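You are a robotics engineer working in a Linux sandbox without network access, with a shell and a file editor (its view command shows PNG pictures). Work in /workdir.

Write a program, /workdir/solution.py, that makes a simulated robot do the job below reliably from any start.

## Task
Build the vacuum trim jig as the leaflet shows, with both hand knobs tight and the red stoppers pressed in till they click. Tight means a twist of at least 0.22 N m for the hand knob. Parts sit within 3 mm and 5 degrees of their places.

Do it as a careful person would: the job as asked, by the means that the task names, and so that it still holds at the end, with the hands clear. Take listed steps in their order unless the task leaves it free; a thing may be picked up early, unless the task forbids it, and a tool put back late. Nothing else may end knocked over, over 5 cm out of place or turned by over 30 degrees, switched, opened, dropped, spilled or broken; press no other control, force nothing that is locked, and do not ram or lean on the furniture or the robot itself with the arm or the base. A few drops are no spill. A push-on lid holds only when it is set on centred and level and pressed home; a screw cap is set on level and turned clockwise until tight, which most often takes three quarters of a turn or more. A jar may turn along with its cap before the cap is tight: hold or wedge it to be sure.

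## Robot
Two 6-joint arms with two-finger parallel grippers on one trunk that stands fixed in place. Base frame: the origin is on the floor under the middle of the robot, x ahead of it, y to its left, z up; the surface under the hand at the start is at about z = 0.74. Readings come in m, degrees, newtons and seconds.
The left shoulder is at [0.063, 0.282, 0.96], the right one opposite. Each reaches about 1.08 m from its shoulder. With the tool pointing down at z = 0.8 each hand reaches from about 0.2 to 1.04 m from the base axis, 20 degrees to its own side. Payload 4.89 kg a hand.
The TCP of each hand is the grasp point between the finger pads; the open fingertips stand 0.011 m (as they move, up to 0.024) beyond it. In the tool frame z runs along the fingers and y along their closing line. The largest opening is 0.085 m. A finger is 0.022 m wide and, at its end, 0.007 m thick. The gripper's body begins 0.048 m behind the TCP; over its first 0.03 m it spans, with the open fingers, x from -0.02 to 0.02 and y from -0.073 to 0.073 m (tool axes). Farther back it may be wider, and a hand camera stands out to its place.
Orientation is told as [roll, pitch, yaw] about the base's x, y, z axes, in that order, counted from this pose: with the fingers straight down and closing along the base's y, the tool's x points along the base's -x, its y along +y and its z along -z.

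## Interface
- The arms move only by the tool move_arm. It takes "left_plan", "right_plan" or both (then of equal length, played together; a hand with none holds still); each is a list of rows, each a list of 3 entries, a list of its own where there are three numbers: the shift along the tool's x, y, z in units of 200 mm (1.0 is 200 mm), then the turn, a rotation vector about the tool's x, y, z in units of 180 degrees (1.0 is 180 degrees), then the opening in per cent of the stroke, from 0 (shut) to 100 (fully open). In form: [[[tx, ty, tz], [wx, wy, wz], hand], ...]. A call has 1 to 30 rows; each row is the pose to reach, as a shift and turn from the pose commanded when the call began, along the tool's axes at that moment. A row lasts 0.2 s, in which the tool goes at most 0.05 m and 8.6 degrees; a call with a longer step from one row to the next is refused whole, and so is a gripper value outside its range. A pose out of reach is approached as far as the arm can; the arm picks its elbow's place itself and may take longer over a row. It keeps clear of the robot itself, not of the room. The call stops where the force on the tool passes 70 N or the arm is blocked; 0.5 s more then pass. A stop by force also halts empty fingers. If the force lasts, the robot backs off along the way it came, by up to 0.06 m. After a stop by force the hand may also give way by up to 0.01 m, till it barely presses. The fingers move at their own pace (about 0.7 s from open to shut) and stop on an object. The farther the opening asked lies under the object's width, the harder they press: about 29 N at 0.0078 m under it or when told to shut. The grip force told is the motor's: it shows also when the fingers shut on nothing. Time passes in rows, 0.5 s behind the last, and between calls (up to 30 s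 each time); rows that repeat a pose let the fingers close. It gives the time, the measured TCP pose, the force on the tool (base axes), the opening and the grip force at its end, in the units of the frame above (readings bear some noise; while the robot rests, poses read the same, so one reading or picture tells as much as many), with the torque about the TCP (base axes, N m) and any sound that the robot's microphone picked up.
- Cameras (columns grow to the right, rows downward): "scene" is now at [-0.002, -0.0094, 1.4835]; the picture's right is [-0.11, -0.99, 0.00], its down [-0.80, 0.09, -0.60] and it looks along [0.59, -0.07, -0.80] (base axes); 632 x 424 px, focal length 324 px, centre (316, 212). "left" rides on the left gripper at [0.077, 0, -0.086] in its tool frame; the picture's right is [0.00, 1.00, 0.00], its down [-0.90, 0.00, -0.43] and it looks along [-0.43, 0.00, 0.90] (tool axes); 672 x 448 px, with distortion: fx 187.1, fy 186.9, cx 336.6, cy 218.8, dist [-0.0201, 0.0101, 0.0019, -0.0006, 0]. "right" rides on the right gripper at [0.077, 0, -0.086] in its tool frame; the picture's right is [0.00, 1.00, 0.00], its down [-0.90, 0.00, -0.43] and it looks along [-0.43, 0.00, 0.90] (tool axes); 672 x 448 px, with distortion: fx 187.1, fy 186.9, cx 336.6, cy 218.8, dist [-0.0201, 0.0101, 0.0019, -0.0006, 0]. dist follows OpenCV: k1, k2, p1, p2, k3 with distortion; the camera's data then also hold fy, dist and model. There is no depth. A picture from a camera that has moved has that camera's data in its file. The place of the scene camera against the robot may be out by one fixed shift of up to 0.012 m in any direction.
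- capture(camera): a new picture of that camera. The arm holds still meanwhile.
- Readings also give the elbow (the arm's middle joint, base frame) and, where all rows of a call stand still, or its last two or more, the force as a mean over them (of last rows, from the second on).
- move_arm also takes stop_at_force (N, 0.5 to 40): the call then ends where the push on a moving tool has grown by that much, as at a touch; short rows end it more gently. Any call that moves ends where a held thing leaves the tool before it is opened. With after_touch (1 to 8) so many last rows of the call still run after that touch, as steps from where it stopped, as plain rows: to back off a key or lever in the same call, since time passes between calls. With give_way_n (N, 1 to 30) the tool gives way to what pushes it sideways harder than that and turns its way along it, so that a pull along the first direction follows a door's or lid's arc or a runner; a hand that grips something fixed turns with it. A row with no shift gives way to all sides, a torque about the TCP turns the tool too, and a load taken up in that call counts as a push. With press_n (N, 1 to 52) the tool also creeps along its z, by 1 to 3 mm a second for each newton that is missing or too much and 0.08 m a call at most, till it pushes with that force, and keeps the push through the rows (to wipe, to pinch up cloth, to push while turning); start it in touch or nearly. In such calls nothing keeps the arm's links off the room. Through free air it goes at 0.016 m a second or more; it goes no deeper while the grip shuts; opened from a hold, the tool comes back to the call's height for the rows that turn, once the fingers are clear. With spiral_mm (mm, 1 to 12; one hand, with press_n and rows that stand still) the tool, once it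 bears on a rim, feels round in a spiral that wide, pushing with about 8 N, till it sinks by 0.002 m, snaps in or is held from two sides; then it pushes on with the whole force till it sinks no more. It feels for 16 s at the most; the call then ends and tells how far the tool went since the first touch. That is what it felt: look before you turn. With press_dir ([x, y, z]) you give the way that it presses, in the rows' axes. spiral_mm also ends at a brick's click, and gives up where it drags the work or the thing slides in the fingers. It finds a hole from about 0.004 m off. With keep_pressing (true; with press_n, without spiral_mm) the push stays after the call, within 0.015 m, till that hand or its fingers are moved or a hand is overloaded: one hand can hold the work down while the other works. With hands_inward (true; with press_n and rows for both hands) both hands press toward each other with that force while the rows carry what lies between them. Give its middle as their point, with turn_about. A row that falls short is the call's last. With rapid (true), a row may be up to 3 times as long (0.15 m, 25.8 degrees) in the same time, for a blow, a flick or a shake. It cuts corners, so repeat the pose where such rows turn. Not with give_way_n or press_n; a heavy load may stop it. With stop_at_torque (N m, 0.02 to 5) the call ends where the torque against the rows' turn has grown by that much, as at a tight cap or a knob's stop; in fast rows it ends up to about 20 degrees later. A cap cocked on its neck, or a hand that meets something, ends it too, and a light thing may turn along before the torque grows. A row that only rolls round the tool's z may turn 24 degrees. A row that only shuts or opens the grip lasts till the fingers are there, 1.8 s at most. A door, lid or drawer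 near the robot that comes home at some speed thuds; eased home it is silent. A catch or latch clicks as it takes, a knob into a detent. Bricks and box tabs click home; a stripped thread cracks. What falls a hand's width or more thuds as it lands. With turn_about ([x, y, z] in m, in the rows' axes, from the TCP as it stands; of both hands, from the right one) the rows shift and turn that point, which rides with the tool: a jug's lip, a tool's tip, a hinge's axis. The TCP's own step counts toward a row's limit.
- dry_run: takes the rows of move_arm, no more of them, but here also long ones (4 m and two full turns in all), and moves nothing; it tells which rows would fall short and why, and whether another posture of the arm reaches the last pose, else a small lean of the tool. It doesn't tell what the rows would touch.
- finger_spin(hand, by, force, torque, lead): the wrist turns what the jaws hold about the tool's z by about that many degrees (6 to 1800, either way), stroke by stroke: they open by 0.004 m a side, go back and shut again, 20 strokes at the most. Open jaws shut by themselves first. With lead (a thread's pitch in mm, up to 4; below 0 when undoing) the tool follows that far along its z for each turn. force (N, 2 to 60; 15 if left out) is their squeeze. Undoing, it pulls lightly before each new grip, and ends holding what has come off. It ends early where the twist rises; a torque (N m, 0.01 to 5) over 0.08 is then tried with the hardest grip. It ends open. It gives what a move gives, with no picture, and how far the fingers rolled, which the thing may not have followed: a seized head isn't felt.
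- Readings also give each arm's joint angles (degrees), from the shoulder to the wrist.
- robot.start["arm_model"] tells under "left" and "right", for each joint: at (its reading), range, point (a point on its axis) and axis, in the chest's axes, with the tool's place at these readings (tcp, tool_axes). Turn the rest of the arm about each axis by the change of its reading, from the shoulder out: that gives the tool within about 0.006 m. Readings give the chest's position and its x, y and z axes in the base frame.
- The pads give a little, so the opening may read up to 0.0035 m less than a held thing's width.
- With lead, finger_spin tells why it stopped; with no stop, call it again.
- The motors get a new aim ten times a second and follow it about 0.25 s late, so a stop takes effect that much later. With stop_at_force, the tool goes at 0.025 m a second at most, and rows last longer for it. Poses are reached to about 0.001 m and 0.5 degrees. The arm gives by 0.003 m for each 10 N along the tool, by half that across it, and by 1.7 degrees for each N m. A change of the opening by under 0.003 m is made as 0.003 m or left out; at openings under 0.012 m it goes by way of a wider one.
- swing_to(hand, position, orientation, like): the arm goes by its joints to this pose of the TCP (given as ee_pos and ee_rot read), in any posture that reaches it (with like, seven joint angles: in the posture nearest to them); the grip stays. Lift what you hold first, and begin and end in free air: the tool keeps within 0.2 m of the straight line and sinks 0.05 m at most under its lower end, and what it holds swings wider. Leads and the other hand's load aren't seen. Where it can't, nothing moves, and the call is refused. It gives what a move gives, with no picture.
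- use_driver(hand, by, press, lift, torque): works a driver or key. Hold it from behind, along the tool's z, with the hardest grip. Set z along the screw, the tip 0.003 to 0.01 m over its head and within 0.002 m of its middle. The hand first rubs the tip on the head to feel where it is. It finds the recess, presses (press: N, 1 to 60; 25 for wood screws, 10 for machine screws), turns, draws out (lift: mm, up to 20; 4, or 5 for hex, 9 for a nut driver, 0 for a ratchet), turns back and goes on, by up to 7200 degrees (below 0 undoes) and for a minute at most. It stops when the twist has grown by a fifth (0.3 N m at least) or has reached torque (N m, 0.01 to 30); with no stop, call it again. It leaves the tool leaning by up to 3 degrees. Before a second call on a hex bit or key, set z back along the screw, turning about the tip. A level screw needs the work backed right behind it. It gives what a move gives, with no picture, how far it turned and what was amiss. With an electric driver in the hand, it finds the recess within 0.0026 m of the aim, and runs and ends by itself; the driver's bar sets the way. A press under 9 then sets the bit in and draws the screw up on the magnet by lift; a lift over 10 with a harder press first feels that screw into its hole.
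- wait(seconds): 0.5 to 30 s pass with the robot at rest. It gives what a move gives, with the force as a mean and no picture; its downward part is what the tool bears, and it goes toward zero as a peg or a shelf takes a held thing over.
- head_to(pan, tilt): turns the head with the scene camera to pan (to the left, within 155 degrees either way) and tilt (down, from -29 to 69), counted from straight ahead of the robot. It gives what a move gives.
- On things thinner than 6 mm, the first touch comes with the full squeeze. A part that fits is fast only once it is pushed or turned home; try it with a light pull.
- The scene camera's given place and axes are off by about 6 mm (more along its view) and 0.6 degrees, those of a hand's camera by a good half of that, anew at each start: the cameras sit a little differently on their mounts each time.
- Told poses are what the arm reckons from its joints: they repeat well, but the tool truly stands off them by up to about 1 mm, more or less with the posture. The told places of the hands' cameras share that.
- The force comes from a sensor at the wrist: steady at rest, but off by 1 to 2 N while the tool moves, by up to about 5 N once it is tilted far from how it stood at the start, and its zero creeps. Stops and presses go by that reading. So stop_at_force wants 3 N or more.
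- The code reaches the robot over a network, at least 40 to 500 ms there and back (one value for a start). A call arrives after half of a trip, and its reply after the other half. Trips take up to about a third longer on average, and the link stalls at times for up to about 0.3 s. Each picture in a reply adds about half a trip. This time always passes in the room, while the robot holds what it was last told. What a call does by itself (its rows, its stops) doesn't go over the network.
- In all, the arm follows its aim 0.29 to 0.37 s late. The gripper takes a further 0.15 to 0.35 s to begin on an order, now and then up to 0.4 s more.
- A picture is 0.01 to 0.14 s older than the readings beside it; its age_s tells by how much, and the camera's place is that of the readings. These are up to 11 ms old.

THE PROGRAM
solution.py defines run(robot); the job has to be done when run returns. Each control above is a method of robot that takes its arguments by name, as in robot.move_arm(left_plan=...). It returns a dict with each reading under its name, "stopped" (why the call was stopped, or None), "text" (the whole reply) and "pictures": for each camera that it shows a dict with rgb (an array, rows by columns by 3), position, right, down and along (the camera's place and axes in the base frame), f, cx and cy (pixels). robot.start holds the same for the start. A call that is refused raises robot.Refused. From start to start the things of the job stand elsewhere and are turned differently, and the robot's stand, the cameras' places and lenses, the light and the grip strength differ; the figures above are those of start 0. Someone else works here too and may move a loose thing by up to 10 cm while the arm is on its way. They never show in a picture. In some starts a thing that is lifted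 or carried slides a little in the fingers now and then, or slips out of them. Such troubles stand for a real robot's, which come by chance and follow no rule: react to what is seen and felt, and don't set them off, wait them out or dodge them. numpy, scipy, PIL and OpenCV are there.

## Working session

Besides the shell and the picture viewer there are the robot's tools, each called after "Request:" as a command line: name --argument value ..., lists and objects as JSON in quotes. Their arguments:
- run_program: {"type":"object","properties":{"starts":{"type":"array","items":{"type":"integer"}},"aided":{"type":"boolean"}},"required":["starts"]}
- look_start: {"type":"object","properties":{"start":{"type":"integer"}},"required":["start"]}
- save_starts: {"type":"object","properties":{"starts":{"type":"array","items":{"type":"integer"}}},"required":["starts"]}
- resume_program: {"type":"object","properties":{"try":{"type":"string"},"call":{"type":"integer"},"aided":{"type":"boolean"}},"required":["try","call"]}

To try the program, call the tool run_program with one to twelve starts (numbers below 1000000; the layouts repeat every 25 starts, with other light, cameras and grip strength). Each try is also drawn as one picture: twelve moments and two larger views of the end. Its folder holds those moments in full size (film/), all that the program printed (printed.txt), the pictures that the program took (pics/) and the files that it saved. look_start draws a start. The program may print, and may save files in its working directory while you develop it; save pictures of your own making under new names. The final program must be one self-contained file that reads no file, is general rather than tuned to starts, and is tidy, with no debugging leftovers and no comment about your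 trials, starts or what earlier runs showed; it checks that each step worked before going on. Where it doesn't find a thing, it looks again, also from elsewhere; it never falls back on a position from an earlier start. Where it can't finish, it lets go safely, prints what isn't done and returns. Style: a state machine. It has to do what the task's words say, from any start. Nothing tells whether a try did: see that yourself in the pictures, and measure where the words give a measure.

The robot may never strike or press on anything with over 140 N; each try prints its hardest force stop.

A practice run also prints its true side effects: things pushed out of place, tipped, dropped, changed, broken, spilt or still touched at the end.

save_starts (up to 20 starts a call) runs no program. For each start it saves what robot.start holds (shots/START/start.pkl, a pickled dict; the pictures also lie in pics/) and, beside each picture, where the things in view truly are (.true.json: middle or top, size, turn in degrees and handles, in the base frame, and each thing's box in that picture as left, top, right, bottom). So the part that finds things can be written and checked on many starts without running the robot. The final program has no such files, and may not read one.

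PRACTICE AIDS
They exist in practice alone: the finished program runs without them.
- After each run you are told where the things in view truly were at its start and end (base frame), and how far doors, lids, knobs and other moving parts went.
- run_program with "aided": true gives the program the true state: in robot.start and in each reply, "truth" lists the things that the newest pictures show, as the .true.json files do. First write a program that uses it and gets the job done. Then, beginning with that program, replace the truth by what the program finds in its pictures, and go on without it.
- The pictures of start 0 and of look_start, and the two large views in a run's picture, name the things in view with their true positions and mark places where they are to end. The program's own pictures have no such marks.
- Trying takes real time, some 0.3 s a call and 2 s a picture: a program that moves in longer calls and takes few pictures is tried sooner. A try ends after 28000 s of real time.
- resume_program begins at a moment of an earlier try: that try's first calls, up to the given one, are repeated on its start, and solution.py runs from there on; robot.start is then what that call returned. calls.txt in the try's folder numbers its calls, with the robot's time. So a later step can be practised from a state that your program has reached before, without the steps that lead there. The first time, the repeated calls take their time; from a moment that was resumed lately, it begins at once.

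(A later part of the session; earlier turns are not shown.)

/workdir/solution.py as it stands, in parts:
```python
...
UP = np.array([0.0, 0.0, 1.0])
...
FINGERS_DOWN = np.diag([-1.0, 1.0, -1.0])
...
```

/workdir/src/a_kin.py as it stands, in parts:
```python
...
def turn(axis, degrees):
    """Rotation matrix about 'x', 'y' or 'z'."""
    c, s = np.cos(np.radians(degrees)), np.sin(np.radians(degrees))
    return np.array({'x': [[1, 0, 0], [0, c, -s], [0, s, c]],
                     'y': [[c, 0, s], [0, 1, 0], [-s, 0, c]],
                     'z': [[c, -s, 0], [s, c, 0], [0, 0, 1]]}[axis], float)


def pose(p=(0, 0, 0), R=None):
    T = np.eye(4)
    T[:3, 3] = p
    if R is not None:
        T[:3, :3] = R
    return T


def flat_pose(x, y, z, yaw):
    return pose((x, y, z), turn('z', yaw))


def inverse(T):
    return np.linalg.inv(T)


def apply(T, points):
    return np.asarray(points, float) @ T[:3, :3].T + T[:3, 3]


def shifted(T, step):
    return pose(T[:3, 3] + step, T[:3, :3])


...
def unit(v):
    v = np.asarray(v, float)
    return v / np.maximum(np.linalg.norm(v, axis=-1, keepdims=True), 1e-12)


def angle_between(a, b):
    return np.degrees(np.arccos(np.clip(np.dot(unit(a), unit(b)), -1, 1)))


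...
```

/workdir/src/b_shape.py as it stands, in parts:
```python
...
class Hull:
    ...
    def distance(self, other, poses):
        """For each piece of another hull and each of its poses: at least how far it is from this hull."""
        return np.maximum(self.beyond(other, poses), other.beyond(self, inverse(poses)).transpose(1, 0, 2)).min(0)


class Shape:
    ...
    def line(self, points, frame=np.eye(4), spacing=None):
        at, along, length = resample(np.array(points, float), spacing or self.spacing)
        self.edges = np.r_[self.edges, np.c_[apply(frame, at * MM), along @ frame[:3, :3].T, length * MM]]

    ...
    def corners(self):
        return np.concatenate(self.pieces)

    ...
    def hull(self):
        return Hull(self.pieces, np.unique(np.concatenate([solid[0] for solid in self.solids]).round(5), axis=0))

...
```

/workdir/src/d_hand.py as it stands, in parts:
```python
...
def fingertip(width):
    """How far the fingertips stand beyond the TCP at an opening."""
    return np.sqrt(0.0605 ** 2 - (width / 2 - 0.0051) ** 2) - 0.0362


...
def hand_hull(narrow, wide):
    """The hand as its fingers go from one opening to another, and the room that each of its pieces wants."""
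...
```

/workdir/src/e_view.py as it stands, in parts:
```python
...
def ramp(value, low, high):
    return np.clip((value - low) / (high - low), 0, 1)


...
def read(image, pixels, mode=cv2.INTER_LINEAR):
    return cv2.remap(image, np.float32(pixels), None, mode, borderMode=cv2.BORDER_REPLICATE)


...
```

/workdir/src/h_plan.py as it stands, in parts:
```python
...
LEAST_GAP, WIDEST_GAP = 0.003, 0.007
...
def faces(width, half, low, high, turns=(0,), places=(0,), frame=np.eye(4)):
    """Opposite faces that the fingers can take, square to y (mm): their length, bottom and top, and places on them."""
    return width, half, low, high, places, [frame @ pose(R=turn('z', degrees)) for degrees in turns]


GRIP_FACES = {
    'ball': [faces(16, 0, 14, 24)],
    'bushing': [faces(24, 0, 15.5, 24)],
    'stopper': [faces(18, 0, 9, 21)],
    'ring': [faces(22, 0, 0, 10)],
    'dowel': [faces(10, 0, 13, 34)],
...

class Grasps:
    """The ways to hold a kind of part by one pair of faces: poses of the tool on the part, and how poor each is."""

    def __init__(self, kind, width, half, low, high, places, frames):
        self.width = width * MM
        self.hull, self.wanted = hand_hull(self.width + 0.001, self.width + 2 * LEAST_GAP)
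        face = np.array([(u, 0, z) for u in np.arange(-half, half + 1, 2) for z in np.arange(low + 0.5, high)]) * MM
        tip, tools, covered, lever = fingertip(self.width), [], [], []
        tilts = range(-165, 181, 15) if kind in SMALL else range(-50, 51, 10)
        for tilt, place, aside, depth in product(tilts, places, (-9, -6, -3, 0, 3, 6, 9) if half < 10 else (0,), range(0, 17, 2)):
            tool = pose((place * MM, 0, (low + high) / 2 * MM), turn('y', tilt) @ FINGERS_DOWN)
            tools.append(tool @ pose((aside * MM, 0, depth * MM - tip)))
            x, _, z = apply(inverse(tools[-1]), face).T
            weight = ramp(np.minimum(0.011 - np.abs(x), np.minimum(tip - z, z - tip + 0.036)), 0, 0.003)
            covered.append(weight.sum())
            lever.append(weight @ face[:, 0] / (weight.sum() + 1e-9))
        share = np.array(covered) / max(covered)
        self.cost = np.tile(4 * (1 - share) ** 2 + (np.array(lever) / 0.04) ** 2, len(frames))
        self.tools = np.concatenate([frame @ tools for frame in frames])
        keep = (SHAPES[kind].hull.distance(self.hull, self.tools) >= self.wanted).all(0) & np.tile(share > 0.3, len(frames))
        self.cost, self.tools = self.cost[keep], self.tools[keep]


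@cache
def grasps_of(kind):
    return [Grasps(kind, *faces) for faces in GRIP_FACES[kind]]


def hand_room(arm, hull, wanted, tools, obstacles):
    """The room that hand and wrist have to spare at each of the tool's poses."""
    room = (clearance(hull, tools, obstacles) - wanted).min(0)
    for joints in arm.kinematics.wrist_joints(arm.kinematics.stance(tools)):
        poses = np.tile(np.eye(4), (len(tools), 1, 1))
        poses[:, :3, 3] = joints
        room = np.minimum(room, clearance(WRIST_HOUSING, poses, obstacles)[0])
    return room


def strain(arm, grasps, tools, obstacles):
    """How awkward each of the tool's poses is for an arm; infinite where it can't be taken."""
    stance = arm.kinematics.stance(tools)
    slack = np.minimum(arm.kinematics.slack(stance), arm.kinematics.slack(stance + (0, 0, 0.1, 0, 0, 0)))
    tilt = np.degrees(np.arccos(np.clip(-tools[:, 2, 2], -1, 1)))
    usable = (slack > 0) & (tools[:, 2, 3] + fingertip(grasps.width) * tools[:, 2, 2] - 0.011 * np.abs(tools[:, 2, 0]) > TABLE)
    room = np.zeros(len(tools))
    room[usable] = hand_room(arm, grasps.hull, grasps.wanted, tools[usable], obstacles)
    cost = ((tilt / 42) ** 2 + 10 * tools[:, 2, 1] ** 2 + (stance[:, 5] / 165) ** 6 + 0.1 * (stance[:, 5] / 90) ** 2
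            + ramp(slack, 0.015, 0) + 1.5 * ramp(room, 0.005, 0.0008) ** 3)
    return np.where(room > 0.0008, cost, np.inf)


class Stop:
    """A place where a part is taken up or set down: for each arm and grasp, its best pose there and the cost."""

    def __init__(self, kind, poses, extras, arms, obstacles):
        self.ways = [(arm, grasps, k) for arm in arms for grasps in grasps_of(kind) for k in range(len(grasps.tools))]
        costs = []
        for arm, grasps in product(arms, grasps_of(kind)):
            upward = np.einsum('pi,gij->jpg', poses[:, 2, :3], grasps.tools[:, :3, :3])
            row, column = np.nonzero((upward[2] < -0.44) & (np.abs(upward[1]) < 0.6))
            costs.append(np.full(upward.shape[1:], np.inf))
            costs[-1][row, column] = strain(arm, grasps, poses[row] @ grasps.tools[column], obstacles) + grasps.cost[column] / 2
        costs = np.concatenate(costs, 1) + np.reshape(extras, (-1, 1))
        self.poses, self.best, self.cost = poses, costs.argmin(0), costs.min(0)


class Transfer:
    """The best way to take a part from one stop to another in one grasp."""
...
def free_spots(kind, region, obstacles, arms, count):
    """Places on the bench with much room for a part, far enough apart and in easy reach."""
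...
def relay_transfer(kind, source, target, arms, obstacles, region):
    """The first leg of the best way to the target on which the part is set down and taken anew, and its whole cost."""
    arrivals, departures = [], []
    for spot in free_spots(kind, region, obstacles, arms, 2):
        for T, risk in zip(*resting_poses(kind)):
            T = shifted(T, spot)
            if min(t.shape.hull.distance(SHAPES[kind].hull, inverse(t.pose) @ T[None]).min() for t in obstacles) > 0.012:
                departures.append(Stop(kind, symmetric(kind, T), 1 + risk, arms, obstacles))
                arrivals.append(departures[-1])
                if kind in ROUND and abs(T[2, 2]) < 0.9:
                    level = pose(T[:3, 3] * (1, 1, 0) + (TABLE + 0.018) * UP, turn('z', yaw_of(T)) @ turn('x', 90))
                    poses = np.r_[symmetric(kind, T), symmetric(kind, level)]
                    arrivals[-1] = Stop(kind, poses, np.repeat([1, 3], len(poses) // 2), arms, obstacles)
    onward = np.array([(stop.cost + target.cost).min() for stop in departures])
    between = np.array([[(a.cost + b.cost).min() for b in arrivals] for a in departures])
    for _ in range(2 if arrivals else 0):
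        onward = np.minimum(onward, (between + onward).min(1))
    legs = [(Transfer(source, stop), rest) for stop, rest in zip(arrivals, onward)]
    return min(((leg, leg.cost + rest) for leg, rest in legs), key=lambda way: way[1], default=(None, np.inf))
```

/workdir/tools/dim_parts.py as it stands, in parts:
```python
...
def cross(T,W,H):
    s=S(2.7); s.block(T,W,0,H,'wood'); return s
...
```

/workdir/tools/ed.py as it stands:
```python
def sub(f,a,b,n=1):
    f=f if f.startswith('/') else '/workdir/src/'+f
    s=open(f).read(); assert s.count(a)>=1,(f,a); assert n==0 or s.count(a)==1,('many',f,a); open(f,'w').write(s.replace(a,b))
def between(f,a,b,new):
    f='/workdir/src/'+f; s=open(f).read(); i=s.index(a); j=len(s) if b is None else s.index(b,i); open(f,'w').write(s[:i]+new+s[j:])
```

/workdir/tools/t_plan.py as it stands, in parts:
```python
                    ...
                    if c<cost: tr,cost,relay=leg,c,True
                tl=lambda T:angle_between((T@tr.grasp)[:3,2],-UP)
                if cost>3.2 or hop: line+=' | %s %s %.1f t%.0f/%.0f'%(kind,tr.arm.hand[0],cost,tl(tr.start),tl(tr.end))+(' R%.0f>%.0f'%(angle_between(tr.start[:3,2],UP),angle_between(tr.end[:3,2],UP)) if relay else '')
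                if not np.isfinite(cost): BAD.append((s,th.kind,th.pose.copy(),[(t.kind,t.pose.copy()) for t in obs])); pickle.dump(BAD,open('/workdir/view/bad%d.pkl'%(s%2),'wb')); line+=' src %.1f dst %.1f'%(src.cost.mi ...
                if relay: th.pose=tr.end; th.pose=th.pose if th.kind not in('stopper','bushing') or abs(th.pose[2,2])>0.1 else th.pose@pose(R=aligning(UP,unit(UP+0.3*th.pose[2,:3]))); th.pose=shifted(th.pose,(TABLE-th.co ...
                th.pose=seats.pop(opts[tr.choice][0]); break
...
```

```bash
cd /workdir; python3 - <<'E'
import sys; sys.path.insert(0,'tools')
from ed import *
between('h_plan.py','class Grasps:','def hand_room','''class Grasps:
    """Ways to hold a part at one width: poses of the tool on the part, and how poor a hold each of them gives."""

    def __init__(self, kind, width, tools, costs):
        self.width = width
        self.hull, self.wanted = hand_hull(width + 0.001, width + 2 * LEAST_GAP)
        keep = (SHAPES[kind].hull.distance(self.hull, tools) >= self.wanted).all(0)
        self.tools, self.cost = tools[keep], costs[keep]


def pad_depth(points, width):
    """How far points, given in the tool's frame, lie within the outline of the pads."""
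    beyond = points[:, 2] - fingertip(width)
    return np.minimum(0.011 - np.abs(points[:, 0]), np.minimum(-beyond, beyond + 0.036))


@cache
def face_grasps(kind):
    """All grasps that lay the pads flat on faces of a part."""
    groups = []
    for width, half, low, high, places, frames in GRIP_FACES[kind]:
        face = np.array([(u, 0, z) for u in np.arange(-half, half + 1, 2) for z in np.arange(low + 0.5, high)]) * MM
        tilts = range(-165, 181, 15) if kind in SMALL else range(-50, 51, 10)
        tools = np.array([pose((place * MM, 0, (low + high) / 2 * MM), turn('y', tilt) @ FINGERS_DOWN)
                          @ pose((aside * MM, 0, depth * MM - fingertip(width * MM)))
                          for tilt, place, aside, depth
                          in product(tilts, places, range(-9, 10, 3) if half < 10 else [0], range(0, 17, 2))])
        weights = np.array([ramp(pad_depth(apply(back, face), width * MM), 0, 0.003) for back in inverse(tools)])
        share = weights.sum(1) / weights.sum(1).max()
        lever = weights @ face[:, 0] / (weights.sum(1) + 1e-9)
        costs = (4 * (1 - share) ** 2 + (lever / 0.04) ** 2)[share > 0.3]
        groups.append(Grasps(kind, width * MM, np.concatenate([frame @ tools[share > 0.3] for frame in frames]),
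                             np.tile(costs, len(frames))))
    return groups


def pinches(thing):
    """Grasps from above on whatever of a part lies opposite, for parts whose faces the fingers can't get at."""
    points, found = apply(thing.pose, thing.shape.faces[:, :3]), {}
    for bearing, lean, aside, depth in product(range(0, 360, 15), (-30, -15, 0, 15, 30), (-6, 0, 6), range(-3, 10, 3)):
        tool = pose(thing.middle, turn('z', bearing) @ turn('y', lean) @ FINGERS_DOWN) @ pose((aside * MM, 0, (depth - 24) * MM))
        local = apply(inverse(tool), points)
        local = local[pad_depth(local, 0.02) > 0]
        if len(local) > 10:
            ends = [local[side * local[:, 1] > (side * local[:, 1]).max() - 0.001].mean(0) for side in (-1, 1)]
            slant, span = angle_between(ends[1] - ends[0], (0, 1, 0)), np.ptp(local[:, 1])
            if slant < 22 and span > 0.008 and pad_depth(np.array(ends), 0.02).min() > 0.002:
                width = np.ceil(span / 0.003) * 0.003
                tool = tool @ pose((0, np.mean(ends, 0)[1], 0.024 - fingertip(width)))
                off = np.linalg.norm(np.cross(apply(inverse(tool), thing.middle) - ends[0], unit(ends[1] - ends[0])))
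                found.setdefault(width, []).append((inverse(thing.pose) @ tool, (slant / 12) ** 2 + (off / 0.008) ** 2))
    return [Grasps(thing.kind, width, *map(np.array, zip(*ways))) for width, ways in found.items()]


''')
s=open('src/h_plan.py').read()
s=s.replace("def __init__(self, kind, poses, extras, arms, obstacles):","def __init__(self, groups, poses, extras, arms, obstacles):").replace("for grasps in grasps_of(kind) for k","for grasps in groups for k").replace("product(arms, grasps_of(kind))","product(arms, groups)").replace("Stop(kind, ","Stop(face_grasps(kind), ").replace("(0, 0, 0.1, 0, 0, 0)","(0, 0, 0.05, 0, 0, 0)")
s+='''

def pinch_transfer(thing, arms, obstacles, region):
    """The best way to pinch a part as it lies and to put it down, lying just so, where there is room."""
    groups, foot = pinches(thing), thing.corners[:, 2].min()
    centred = shifted(thing.pose, (0.002 - foot) * UP - thing.middle * (1, 1, 0))
    poses = [flat_pose(*spot, yaw) @ centred for spot in free_spots(thing.kind, region, obstacles, arms, 1)
             for yaw in range(0, 360, 45)]
    stops = [Stop(groups, np.array(options), 0, arms, obstacles) for options in ([thing.pose], poses) if groups]
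    return Transfer(*stops) if stops else None
'''
open('src/h_plan.py','w').write(s)
s=open('tools/t_plan.py').read().replace("Stop(kind,","Stop(face_grasps(kind),").replace("                tl=lambda","""                if cost>14:
                    leg=pinch_transfer(th,arms,obs,reg) if kind in SMALL else None
                    if leg and leg.cost+10<cost: tr,cost,relay=leg,leg.cost+10,True; line+=' PINCH'
                tl=lambda""").replace("if cost>3.2 or hop","if cost>5.5 or hop>1")
s=s.replace("if relay: th.pose=tr.end;","if relay: th.pose=tr.end if 'PINCH' not in line[-45:] or kind!='knob' else pose(tr.end[:3,3],turn('z',40)@turn('x',102));")
open('tools/t_plan.py','w').write(s)
s=open('tools/t_why.py').read().replace("Stop(kind,","Stop(face_grasps(kind),").replace('grasps_of','face_grasps'); open('tools/t_why.py','w').write(s)
E
cd tools; rm ../view/bad?.pkl; export OMP_NUM_THREADS=1 OPENBLAS_NUM_THREADS=1; (timeout 570 python3 t_plan.py 2 4 8 12 14 16 18 22 24 0 10 > /tmp/a.txt 2>&1 &  timeout 570 python3 t_plan.py 1 3 5 7 9 13 17 21 23 15 19 > /tmp/b.txt 2>&1; wait); cat /tmp/a.txt /tmp/b.txt | sort -n
```

```text
0 39s  | ball r 7.4 t2/2 R92>92 | knob r 5.6 t42/60 | knob r 7.1 t3/3 R102>102
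1 20s  | knob l inf t93/75 src inf dst 0.0
2 27s  | knob l 7.1 t3/3 R102>102
3 36s  | gasket l inf t50/50 src 0.9 dst 1.3 | knob l 8.4 t12/12 R88>102 | stopper r 11.0 t45/45 R180>90
4 15s  PINCH | knob l 12.6 t0/0 R102>102
5 26s  | knob l 9.2 t12/12 R102>102 | knob l 7.0 t3/3 R102>102
7 20s  PINCH | knob r 12.7 t15/15 R54>54
8 24s  | knob l 6.9 t34/45
9 29s  | knob l 8.9 t12/12 R102>102 | knob r 7.1 t3/3 R102>102
10 28s  | knob r 11.1 t15/63 R180>102 | knob r 9.1 t12/12 R102>102
12 48s  | knob r 7.1 t3/3 R102>102 | dowel l inf t147/165 src inf dst 0.1 | stopper l inf t110/165 src inf dst 0.5
13 27s  | knob l 11.1 t15/63 R180>102 | knob l 7.1 t32/45
14 31s  | knob l 8.4 t12/12 R89>102 | knob r 11.1 t30/19 R81>102 | dowel l 5.8 t63/30
15 26s  | knob l 11.2 t15/63 R180>102
16 56s  | gasket l 5.8 t40/40 | knob l 13.6 t0/0 R180>180 | knob r 11.1 t15/63 R180>102 | knob l 4.8 t57/45 | knob l 8.4 t8/12 R90>102 | dowel l inf t165/165 src inf dst 0.1 | stopper l 7.3 t30/45
17 24s  | gasket l 5.9 t40/40 | knob l 5.6 t42/60 | knob r 10.3 t19/19 R102>102
18 26s  | knob r 9.8 t50/12 R91>102
19 28s  | knob l 8.3 t2/12 R92>102
21 26s  | knob l 12.4 t15/63 R180>102 | knob l 9.0 t33/12 R90>102
22 51s  | bushing r 6.4 t2/2 R77>77 | long wall l 6.3 t30/30 | knob l 10.7 t13/63 R178>102 | knob l 7.2 t3/3 R102>102
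23 27s  | knob l 10.6 t42/12 R72>102
24 26s  | gasket l 6.1 t40/40 | knob r 9.1 t12/12 R102>102 | knob r 10.1 t48/12 R92>102
```

```bash
cd /workdir; ls; ls src tools; wc -l src/*.py; cat src/a_kin.py src/b_shape.py
```

```text
pics
runs
shots
solution.py
src
start0
tools
view
src:
a_kin.py
b_shape.py
c_parts.py
d_hand.py
e_view.py
f_find.py
g_small.py
h_plan.py
x1.py
x2.py
x3.py
xlib.py
xrig.py

tools:
cal0.py
calall.py
col0.py
col1.py
crops0.py
data.py
dim_base.py
dim_parts.py
dims.py
ed.py
geo.py
handpic.py
leaf.py
lib.py
mont.py
odd.py
ortho0.py
survey.py
t_bad.py
t_base.py
t_big.py
t_nov.py
t_one.py
t_plan.py
t_small.py
t_small2.py
t_small3.py
t_why.py
  145 src/a_kin.py
  197 src/b_shape.py
  152 src/c_parts.py
   45 src/d_hand.py
  360 src/e_view.py
  100 src/f_find.py
  232 src/g_small.py
  200 src/h_plan.py
   33 src/x1.py
   86 src/x2.py
   30 src/x3.py
   29 src/xlib.py
   39 src/xrig.py
 1648 total
from copy import copy
from functools import cache, cached_property
from itertools import pairwise, product

import numpy as np
import cv2
from scipy import ndimage, sparse
from scipy.optimize import linear_sum_assignment
from scipy.spatial.transform import Rotation

TABLE = 0.74
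UP = np.array([0.0, 0.0, 1.0])
HANDS = ('left', 'right')


# ---------------------------------------------------------------- poses

def turn(axis, degrees):
    """Rotation matrix about 'x', 'y' or 'z'."""
    c, s = np.cos(np.radians(degrees)), np.sin(np.radians(degrees))
    return np.array({'x': [[1, 0, 0], [0, c, -s], [0, s, c]],
                     'y': [[c, 0, s], [0, 1, 0], [-s, 0, c]],
                     'z': [[c, -s, 0], [s, c, 0], [0, 0, 1]]}[axis], float)


def pose(p=(0, 0, 0), R=None):
    T = np.eye(4)
    T[:3, 3] = p
    if R is not None:
        T[:3, :3] = R
    return T


def flat_pose(x, y, z, yaw):
    return pose((x, y, z), turn('z', yaw))


def inverse(T):
    return np.linalg.inv(T)


def apply(T, points):
    return np.asarray(points, float) @ T[:3, :3].T + T[:3, 3]


def shifted(T, step):
    return pose(T[:3, 3] + step, T[:3, :3])


def rotvec(R):
    return cv2.Rodrigues(np.ascontiguousarray(R))[0].ravel()


def from_rotvec(w):
    return cv2.Rodrigues(np.asarray(w, float))[0]


def unit(v):
    v = np.asarray(v, float)
    return v / np.maximum(np.linalg.norm(v, axis=-1, keepdims=True), 1e-12)


def angle_between(a, b):
    return np.degrees(np.arccos(np.clip(np.dot(unit(a), unit(b)), -1, 1)))


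def aligning(a, b):
    """The least rotation that takes direction a to direction b."""
    axis = np.cross(a, b)
    if np.linalg.norm(axis) < 1e-9:
        return np.eye(3) if np.dot(a, b) > 0 else turn('x', 180)
    return from_rotvec(unit(axis) * np.radians(angle_between(a, b)))


def yaw_of(T):
    return np.degrees(np.arctan2(T[1, 0], T[0, 0]))


def wrap(degrees):
    return (degrees + 180) % 360 - 180


def gap(A, B):
    """Distance (m) and angle (degrees) between two poses."""
    return (np.linalg.norm(A[:3, 3] - B[:3, 3]),
            np.degrees(np.linalg.norm(rotvec(A[:3, :3].T @ B[:3, :3]))))


# ---------------------------------------------------------------- arm geometry

FINGERS_DOWN = np.diag([-1.0, 1.0, -1.0])
UPPER_ARM, FOREARM, WRIST_SIDE, WRIST_LINK, HAND_LENGTH = 0.425, 0.3922, 0.134, 0.100, 0.242
CAMERA_MOUNT = pose((0.077, 0, -0.086), turn('y', -25.46) @ turn('z', 90))


class Kinematics:
    """One arm, described by its stance: pan, radius, height, pitch, roll and spin of the tool."""

    def __init__(self, hand, start):
        chest = pose(start['chest position'], np.array(start['chest axes']).T)
        self.shoulder = apply(chest, start['arm_model'][hand]['point'][0])
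        self.side = 1 if hand == 'left' else -1

    def stance(self, T):
        """The stance of one pose, or of each of many."""
        tcp = T[..., :3, 3] - self.shoulder
        wrist = tcp - HAND_LENGTH * T[..., :3, 2]
        span = np.maximum(np.hypot(wrist[..., 0], wrist[..., 1]), WRIST_SIDE)
        pan = np.arctan2(wrist[..., 1], wrist[..., 0]) + self.side * np.arcsin(WRIST_SIDE / span)
        c, s = np.cos(pan)[..., None], np.sin(pan)[..., None]
        M = T[..., :3, :3] @ FINGERS_DOWN
        ahead, aside = c * M[..., 0, :] + s * M[..., 1, :], c * M[..., 1, :] - s * M[..., 0, :]
        angles = np.degrees([np.arctan2(ahead[..., 2], M[..., 2, 2]), -np.arcsin(np.clip(aside[..., 2], -1, 1)),
                             np.arctan2(aside[..., 0], aside[..., 1])])
        return np.stack([np.degrees(pan), c[..., 0] * tcp[..., 0] + s[..., 0] * tcp[..., 1], T[..., 2, 3], *angles], -1)

    def tool(self, stance):
        pan, radius, height, pitch, roll, spin = stance
        M = turn('y', pitch) @ turn('x', roll) @ turn('z', spin) @ FINGERS_DOWN
        local = (radius, HAND_LENGTH * M[1, 2] - self.side * WRIST_SIDE, height - self.shoulder[2])
        return pose(self.shoulder + turn('z', pan) @ local, turn('z', pan) @ M)

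    def wrist_root(self, stance):
        """Where the forearm ends, in the arm's plane: radius and height from the shoulder."""
        pitch, roll = np.radians(stance[..., 3]), np.radians(stance[..., 4])
        drop = HAND_LENGTH * np.cos(roll)
        return (stance[..., 1] + drop * np.sin(pitch) - WRIST_LINK * np.cos(pitch),
                stance[..., 2] - self.shoulder[2] + drop * np.cos(pitch) + WRIST_LINK * np.sin(pitch))

    def slack(self, stance):
        """How much farther the arm could stretch; below zero where the stance is out of reach."""
        radius, height = self.wrist_root(stance)
        within = (np.abs(stance[..., [0, 3, 4, 5]] - (0, 6, 0, 0)) <= (150, 56, 66, 168)).all(-1)
        within &= (radius > 0.07) & (np.hypot(radius, height) > 0.17)
        return np.where(within, UPPER_ARM + FOREARM - 0.005 - np.hypot(radius, height), -1.0)

    def reaches(self, T):
        return self.slack(self.stance(T)) >= 0

    def wrist_joints(self, stance):
        """The middles of the wrist's first two housings, for many stances."""
        radius, height = self.wrist_root(stance)
        c, s = np.cos(np.radians(stance[:, 0])), np.sin(np.radians(stance[:, 0]))
        return [self.shoulder + np.c_[c * radius - s * aside, s * radius + c * aside, height]
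                for aside in (0, -self.side * WRIST_SIDE)]


# ---------------------------------------------------------------- shapes

MM = 0.001
SIDES = np.array([[np.cos(a), np.sin(a), 0] for a in np.arange(8) * np.pi / 8] + [[0, 0, 1]])
ALONG_X = pose(R=turn('y', 90))


def rounded(length, width, corner=0.0):
    """Outline of a rectangle with round corners; with equal sizes and half of them as corner, a circle."""
    points = []
    for k, (sx, sy) in enumerate(((1, 1), (-1, 1), (-1, -1), (1, -1))):
        for a in np.radians(90 * k + np.linspace(0, 90, 13 if corner else 1)):
            points.append((sx * (length / 2 - corner) + corner * np.cos(a),
                           sy * (width / 2 - corner) + corner * np.sin(a)))
    return np.array(points + points[:1])


def circle(diameter):
    return rounded(diameter, diameter, diameter / 2)


def resample(line, spacing):
    """Evenly spaced points along a line, the directions there, and the length that each stands for."""
    run = np.r_[0, np.cumsum(np.linalg.norm(np.diff(line, axis=0), axis=1))]
    count = max(int(round(run[-1] / spacing)), 1)
    marks = (np.arange(count) + 0.5) * run[-1] / count
    before, points, after = (np.stack([np.interp(marks + shift, run, c) for c in line.T], 1)
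                             for shift in (-0.2, 0, 0.2))
    return points, unit(after - before), np.full(count, run[-1] / count)


def crossing(solid, origins, rays):
    """Where rays enter and leave a convex solid, in units of their length."""
    normals, low, high = solid
    origins, rays = (np.asarray(v, np.float32) for v in np.broadcast_arrays(origins, rays))
    start, rate = (normals @ v.reshape(-1, 3).T for v in (origins, rays))
    rate[rate == 0] = 1e-9
    a, b = (low - start) / rate, (high - start) / rate
    return np.minimum(a, b).max(0).reshape(rays.shape[:-1]), np.maximum(a, b).min(0).reshape(rays.shape[:-1])


class Hull:
    """Convex pieces, each bounded along the same directions, for telling how far apart two bodies are."""

    def __init__(self, pieces, normals):
        size = max(map(len, pieces))
        self.corners = np.float32([np.resize(piece, (size, 3)) for piece in pieces]).transpose(1, 0, 2)
        self.normals = np.float32(normals)
        extent = self.corners @ self.normals.T
        self.low, self.high = extent.min(0), extent.max(0)

    def beyond(self, other, poses):
        """How far each piece of another hull, at each of the poses, lies outside each piece of this one."""
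        poses = np.float32(poses)
        normals = self.normals @ poses[:, :3].transpose(2, 1, 0)
        extent = (other.corners.reshape(-1, 3) @ normals[:3].reshape(3, -1)).reshape(*other.corners.shape[:2], -1, len(poses))
        low, high = extent.min(0) + normals[3], extent.max(0) + normals[3]
        return np.maximum(low - self.high[:, None, :, None], self.low[:, None, :, None] - high).max(2)

    def distance(self, other, poses):
        """For each piece of another hull and each of its poses: at least how far it is from this hull."""
        return np.maximum(self.beyond(other, poses), other.beyond(self, inverse(poses)).transpose(1, 0, 2)).min(0)


class Shape:
    """Convex solids, with the edges and the coloured faces that a camera sees of them. Built in mm."""

    def __init__(self, spacing):
        self.spacing = spacing
        self.solids = []
        self.edges = np.zeros((0, 7))      # point, direction, length
        self.barrels = np.zeros((0, 8))    # point on the axis, axis, radius, length
        self.balls = []                    # middle, radius
        self.faces = np.zeros((0, 7))      # point, normal, area
        self.colours = np.zeros(0, object)
        self.pieces = []                   # corners of each solid
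        self.prints = []                   # outlines of printed areas

    def line(self, points, frame=np.eye(4), spacing=None):
        at, along, length = resample(np.array(points, float), spacing or self.spacing)
        self.edges = np.r_[self.edges, np.c_[apply(frame, at * MM), along @ frame[:3, :3].T, length * MM]]

    def loop(self, outline, z, at=(0, 0), frame=np.eye(4)):
        spacing = min(self.spacing, np.ptp(outline, axis=0).max() / 4)
        self.line(np.c_[outline + at, np.full(len(outline), z)], frame, spacing)

    def paint(self, outline, z, colour, at=(0, 0), frame=np.eye(4)):
        """Draws an outline on a face and gives what it encloses another colour, or none."""
        self.loop(outline, z, at, frame)
        local = apply(inverse(frame), self.faces[:, :3]) / MM
        contour = (outline + at).astype(np.float32)
        inside = [abs(p[2] - z) < 0.1 and cv2.pointPolygonTest(contour, tuple(p[:2]), False) > 0 for p in local]
        self.colours[inside] = colour

    def solid(self, outline, low, high, at=(0, 0), frame=np.eye(4)):
        corners = np.concatenate([np.c_[outline + at, np.full(len(outline), z)] for z in (low, high)])
        corners = apply(frame, corners * MM)
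        normals = SIDES @ frame[:3, :3].T
        extent = normals @ corners.T
        bounds = extent.min(1, keepdims=True) + 0.3 * MM, extent.max(1, keepdims=True) - 0.3 * MM
        self.solids.append([np.float32(a) for a in (normals, *bounds)])
        self.pieces.append(corners[::3] if len(outline) > 5 else corners)

    def skin(self, outline, low, high, colour, at=(0, 0), frame=np.eye(4)):
        step = self.spacing * 1.5
        across = [resample(np.array([[a], [b]]), step) for a, b in zip(outline.min(0), outline.max(0))]
        contour = outline.astype(np.float32)
        area = across[0][2][0] * across[1][2][0]
        rows = [(x, y, z, 0, 0, side, area) for x in across[0][0][:, 0] for y in across[1][0][:, 0]
                if cv2.pointPolygonTest(contour, (x, y), False) > 0 for z, side in ((low, -1), (high, 1))]
        levels, _, heights = resample(np.array([[low], [high]], float), step)
        rows += [(*p, z, d[1], -d[0], 0, length * heights[0])
                 for p, d, length in zip(*resample(outline, step)) for z in levels[:, 0]]
        rows = np.array(rows)
        rows[:, :2] += at
        faces = np.c_[apply(frame, rows[:, :3] * MM), rows[:, 3:6] @ frame[:3, :3].T, rows[:, 6] * MM * MM]
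        self.faces = np.r_[self.faces, faces]
        self.colours = np.r_[self.colours, np.full(len(faces), colour, object)]

    def block(self, length, width, low, high, colour, corner=0.0, at=(0, 0), frame=np.eye(4)):
        outline = rounded(length, width, corner)
        self.solid(outline, low, high, at, frame)
        self.skin(outline, low, high, colour, at, frame)
        self.loop(outline, low, at, frame)
        self.loop(outline, high, at, frame)
        for x, y in {(sx * (length / 2 - corner) + at[0], sy * (width / 2 - corner) + at[1])
                     for sx in (-1, 1) for sy in (-1, 1)}:
            upright = np.array([(x, y, low), (x, y, high)], float)
            if corner:
                points, along, lengths = resample(upright, self.spacing)
                self.barrels = np.r_[self.barrels, np.c_[apply(frame, points * MM), along @ frame[:3, :3].T,
                                                         np.full(len(points), corner * MM), lengths * MM]]
            else:
                self.line(upright, frame)

    def rod(self, diameter, low, high, colour, at=(0, 0), frame=np.eye(4)):
        self.block(diameter, diameter, low, high, colour, diameter / 2, at, frame)

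    def ball(self, diameter, z, colour):
        self.solid(circle(0.85 * diameter), z - 0.35 * diameter, z + 0.35 * diameter)
        self.skin(circle(0.85 * diameter), z - 0.4 * diameter, z + 0.4 * diameter, colour)
        self.balls.append((np.array([0, 0, z * MM]), diameter / 2 * MM))
        self.pieces[-1] = np.r_[self.pieces[-1], [[0, 0, (z + diameter / 2) * MM]]]

    @cached_property
    def corners(self):
        return np.concatenate(self.pieces)

    @cached_property
    def hull(self):
        return Hull(self.pieces, np.unique(np.concatenate([solid[0] for solid in self.solids]).round(5), axis=0))

    @cached_property
    def middle(self):
        return (self.corners.min(0) + self.corners.max(0)) / 2

    @cached_property
    def radius(self):
        return np.linalg.norm(self.corners - self.middle, axis=1).max()

    def hides(self, points, eye):
        """Whether the solids lie between the points and the eye."""
        hidden = np.zeros(np.broadcast_shapes(points.shape, eye.shape)[:-1], bool)
        for solid in self.solids:
            enter, leave = crossing(solid, points, eye - points)
            hidden |= (enter < leave) & (leave > 0) & (enter < 1)
        return hidden

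    def outline(self, eyes):
        """For each eye: the points of all edges, their directions and their lengths, zero where hidden."""
        eyes = eyes[:, None]
        groups = [(self.edges[:, :3], self.edges[:, 3:6], self.edges[:, 6])]
        middle, axis, radius = self.barrels[:, :3], self.barrels[:, 3:6], self.barrels[:, 6:7]
        sideways = np.cross(axis, eyes - middle)
        sine = np.minimum(radius / np.maximum(np.linalg.norm(sideways, axis=-1, keepdims=True), 1e-9), 1)
        sideways = unit(sideways)
        for sign in (-1, 1):
            outward = sine * np.cross(sideways, axis) + sign * np.sqrt(1 - sine ** 2) * sideways
            groups.append((middle + radius * outward, axis, self.barrels[:, 7] * (sine[..., 0] < 1)))
        for middle, radius in self.balls:
            sight = unit(eyes - middle)
            first = unit(np.cross(sight, (0.31, 0.17, 0.93)))
            angles = np.arange(20)[:, None] * np.pi / 10
            outward = np.cos(angles) * first + np.sin(angles) * np.cross(sight, first)
            groups.append((middle + radius * outward, np.cross(sight, outward), np.full(20, radius * np.pi / 10)))
        points, along, length = (
            np.concatenate([np.broadcast_to(group[k], (len(eyes), group[2].shape[-1], *tail)) for group in groups], 1)
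            for k, tail in enumerate(((3,), (3,), ())))
        return points, along, length * ~self.hides(points, eyes)

    def showing(self, eyes):
        """For each eye: the area that each face point shows to it."""
        points, eyes = self.faces[:, :3], eyes[:, None]
        facing = np.maximum((unit(eyes - points) * self.faces[:, 3:6]).sum(-1), 0)
        return facing * self.faces[:, 6] * self.colours.astype(bool) * ~self.hides(points, eyes)
```

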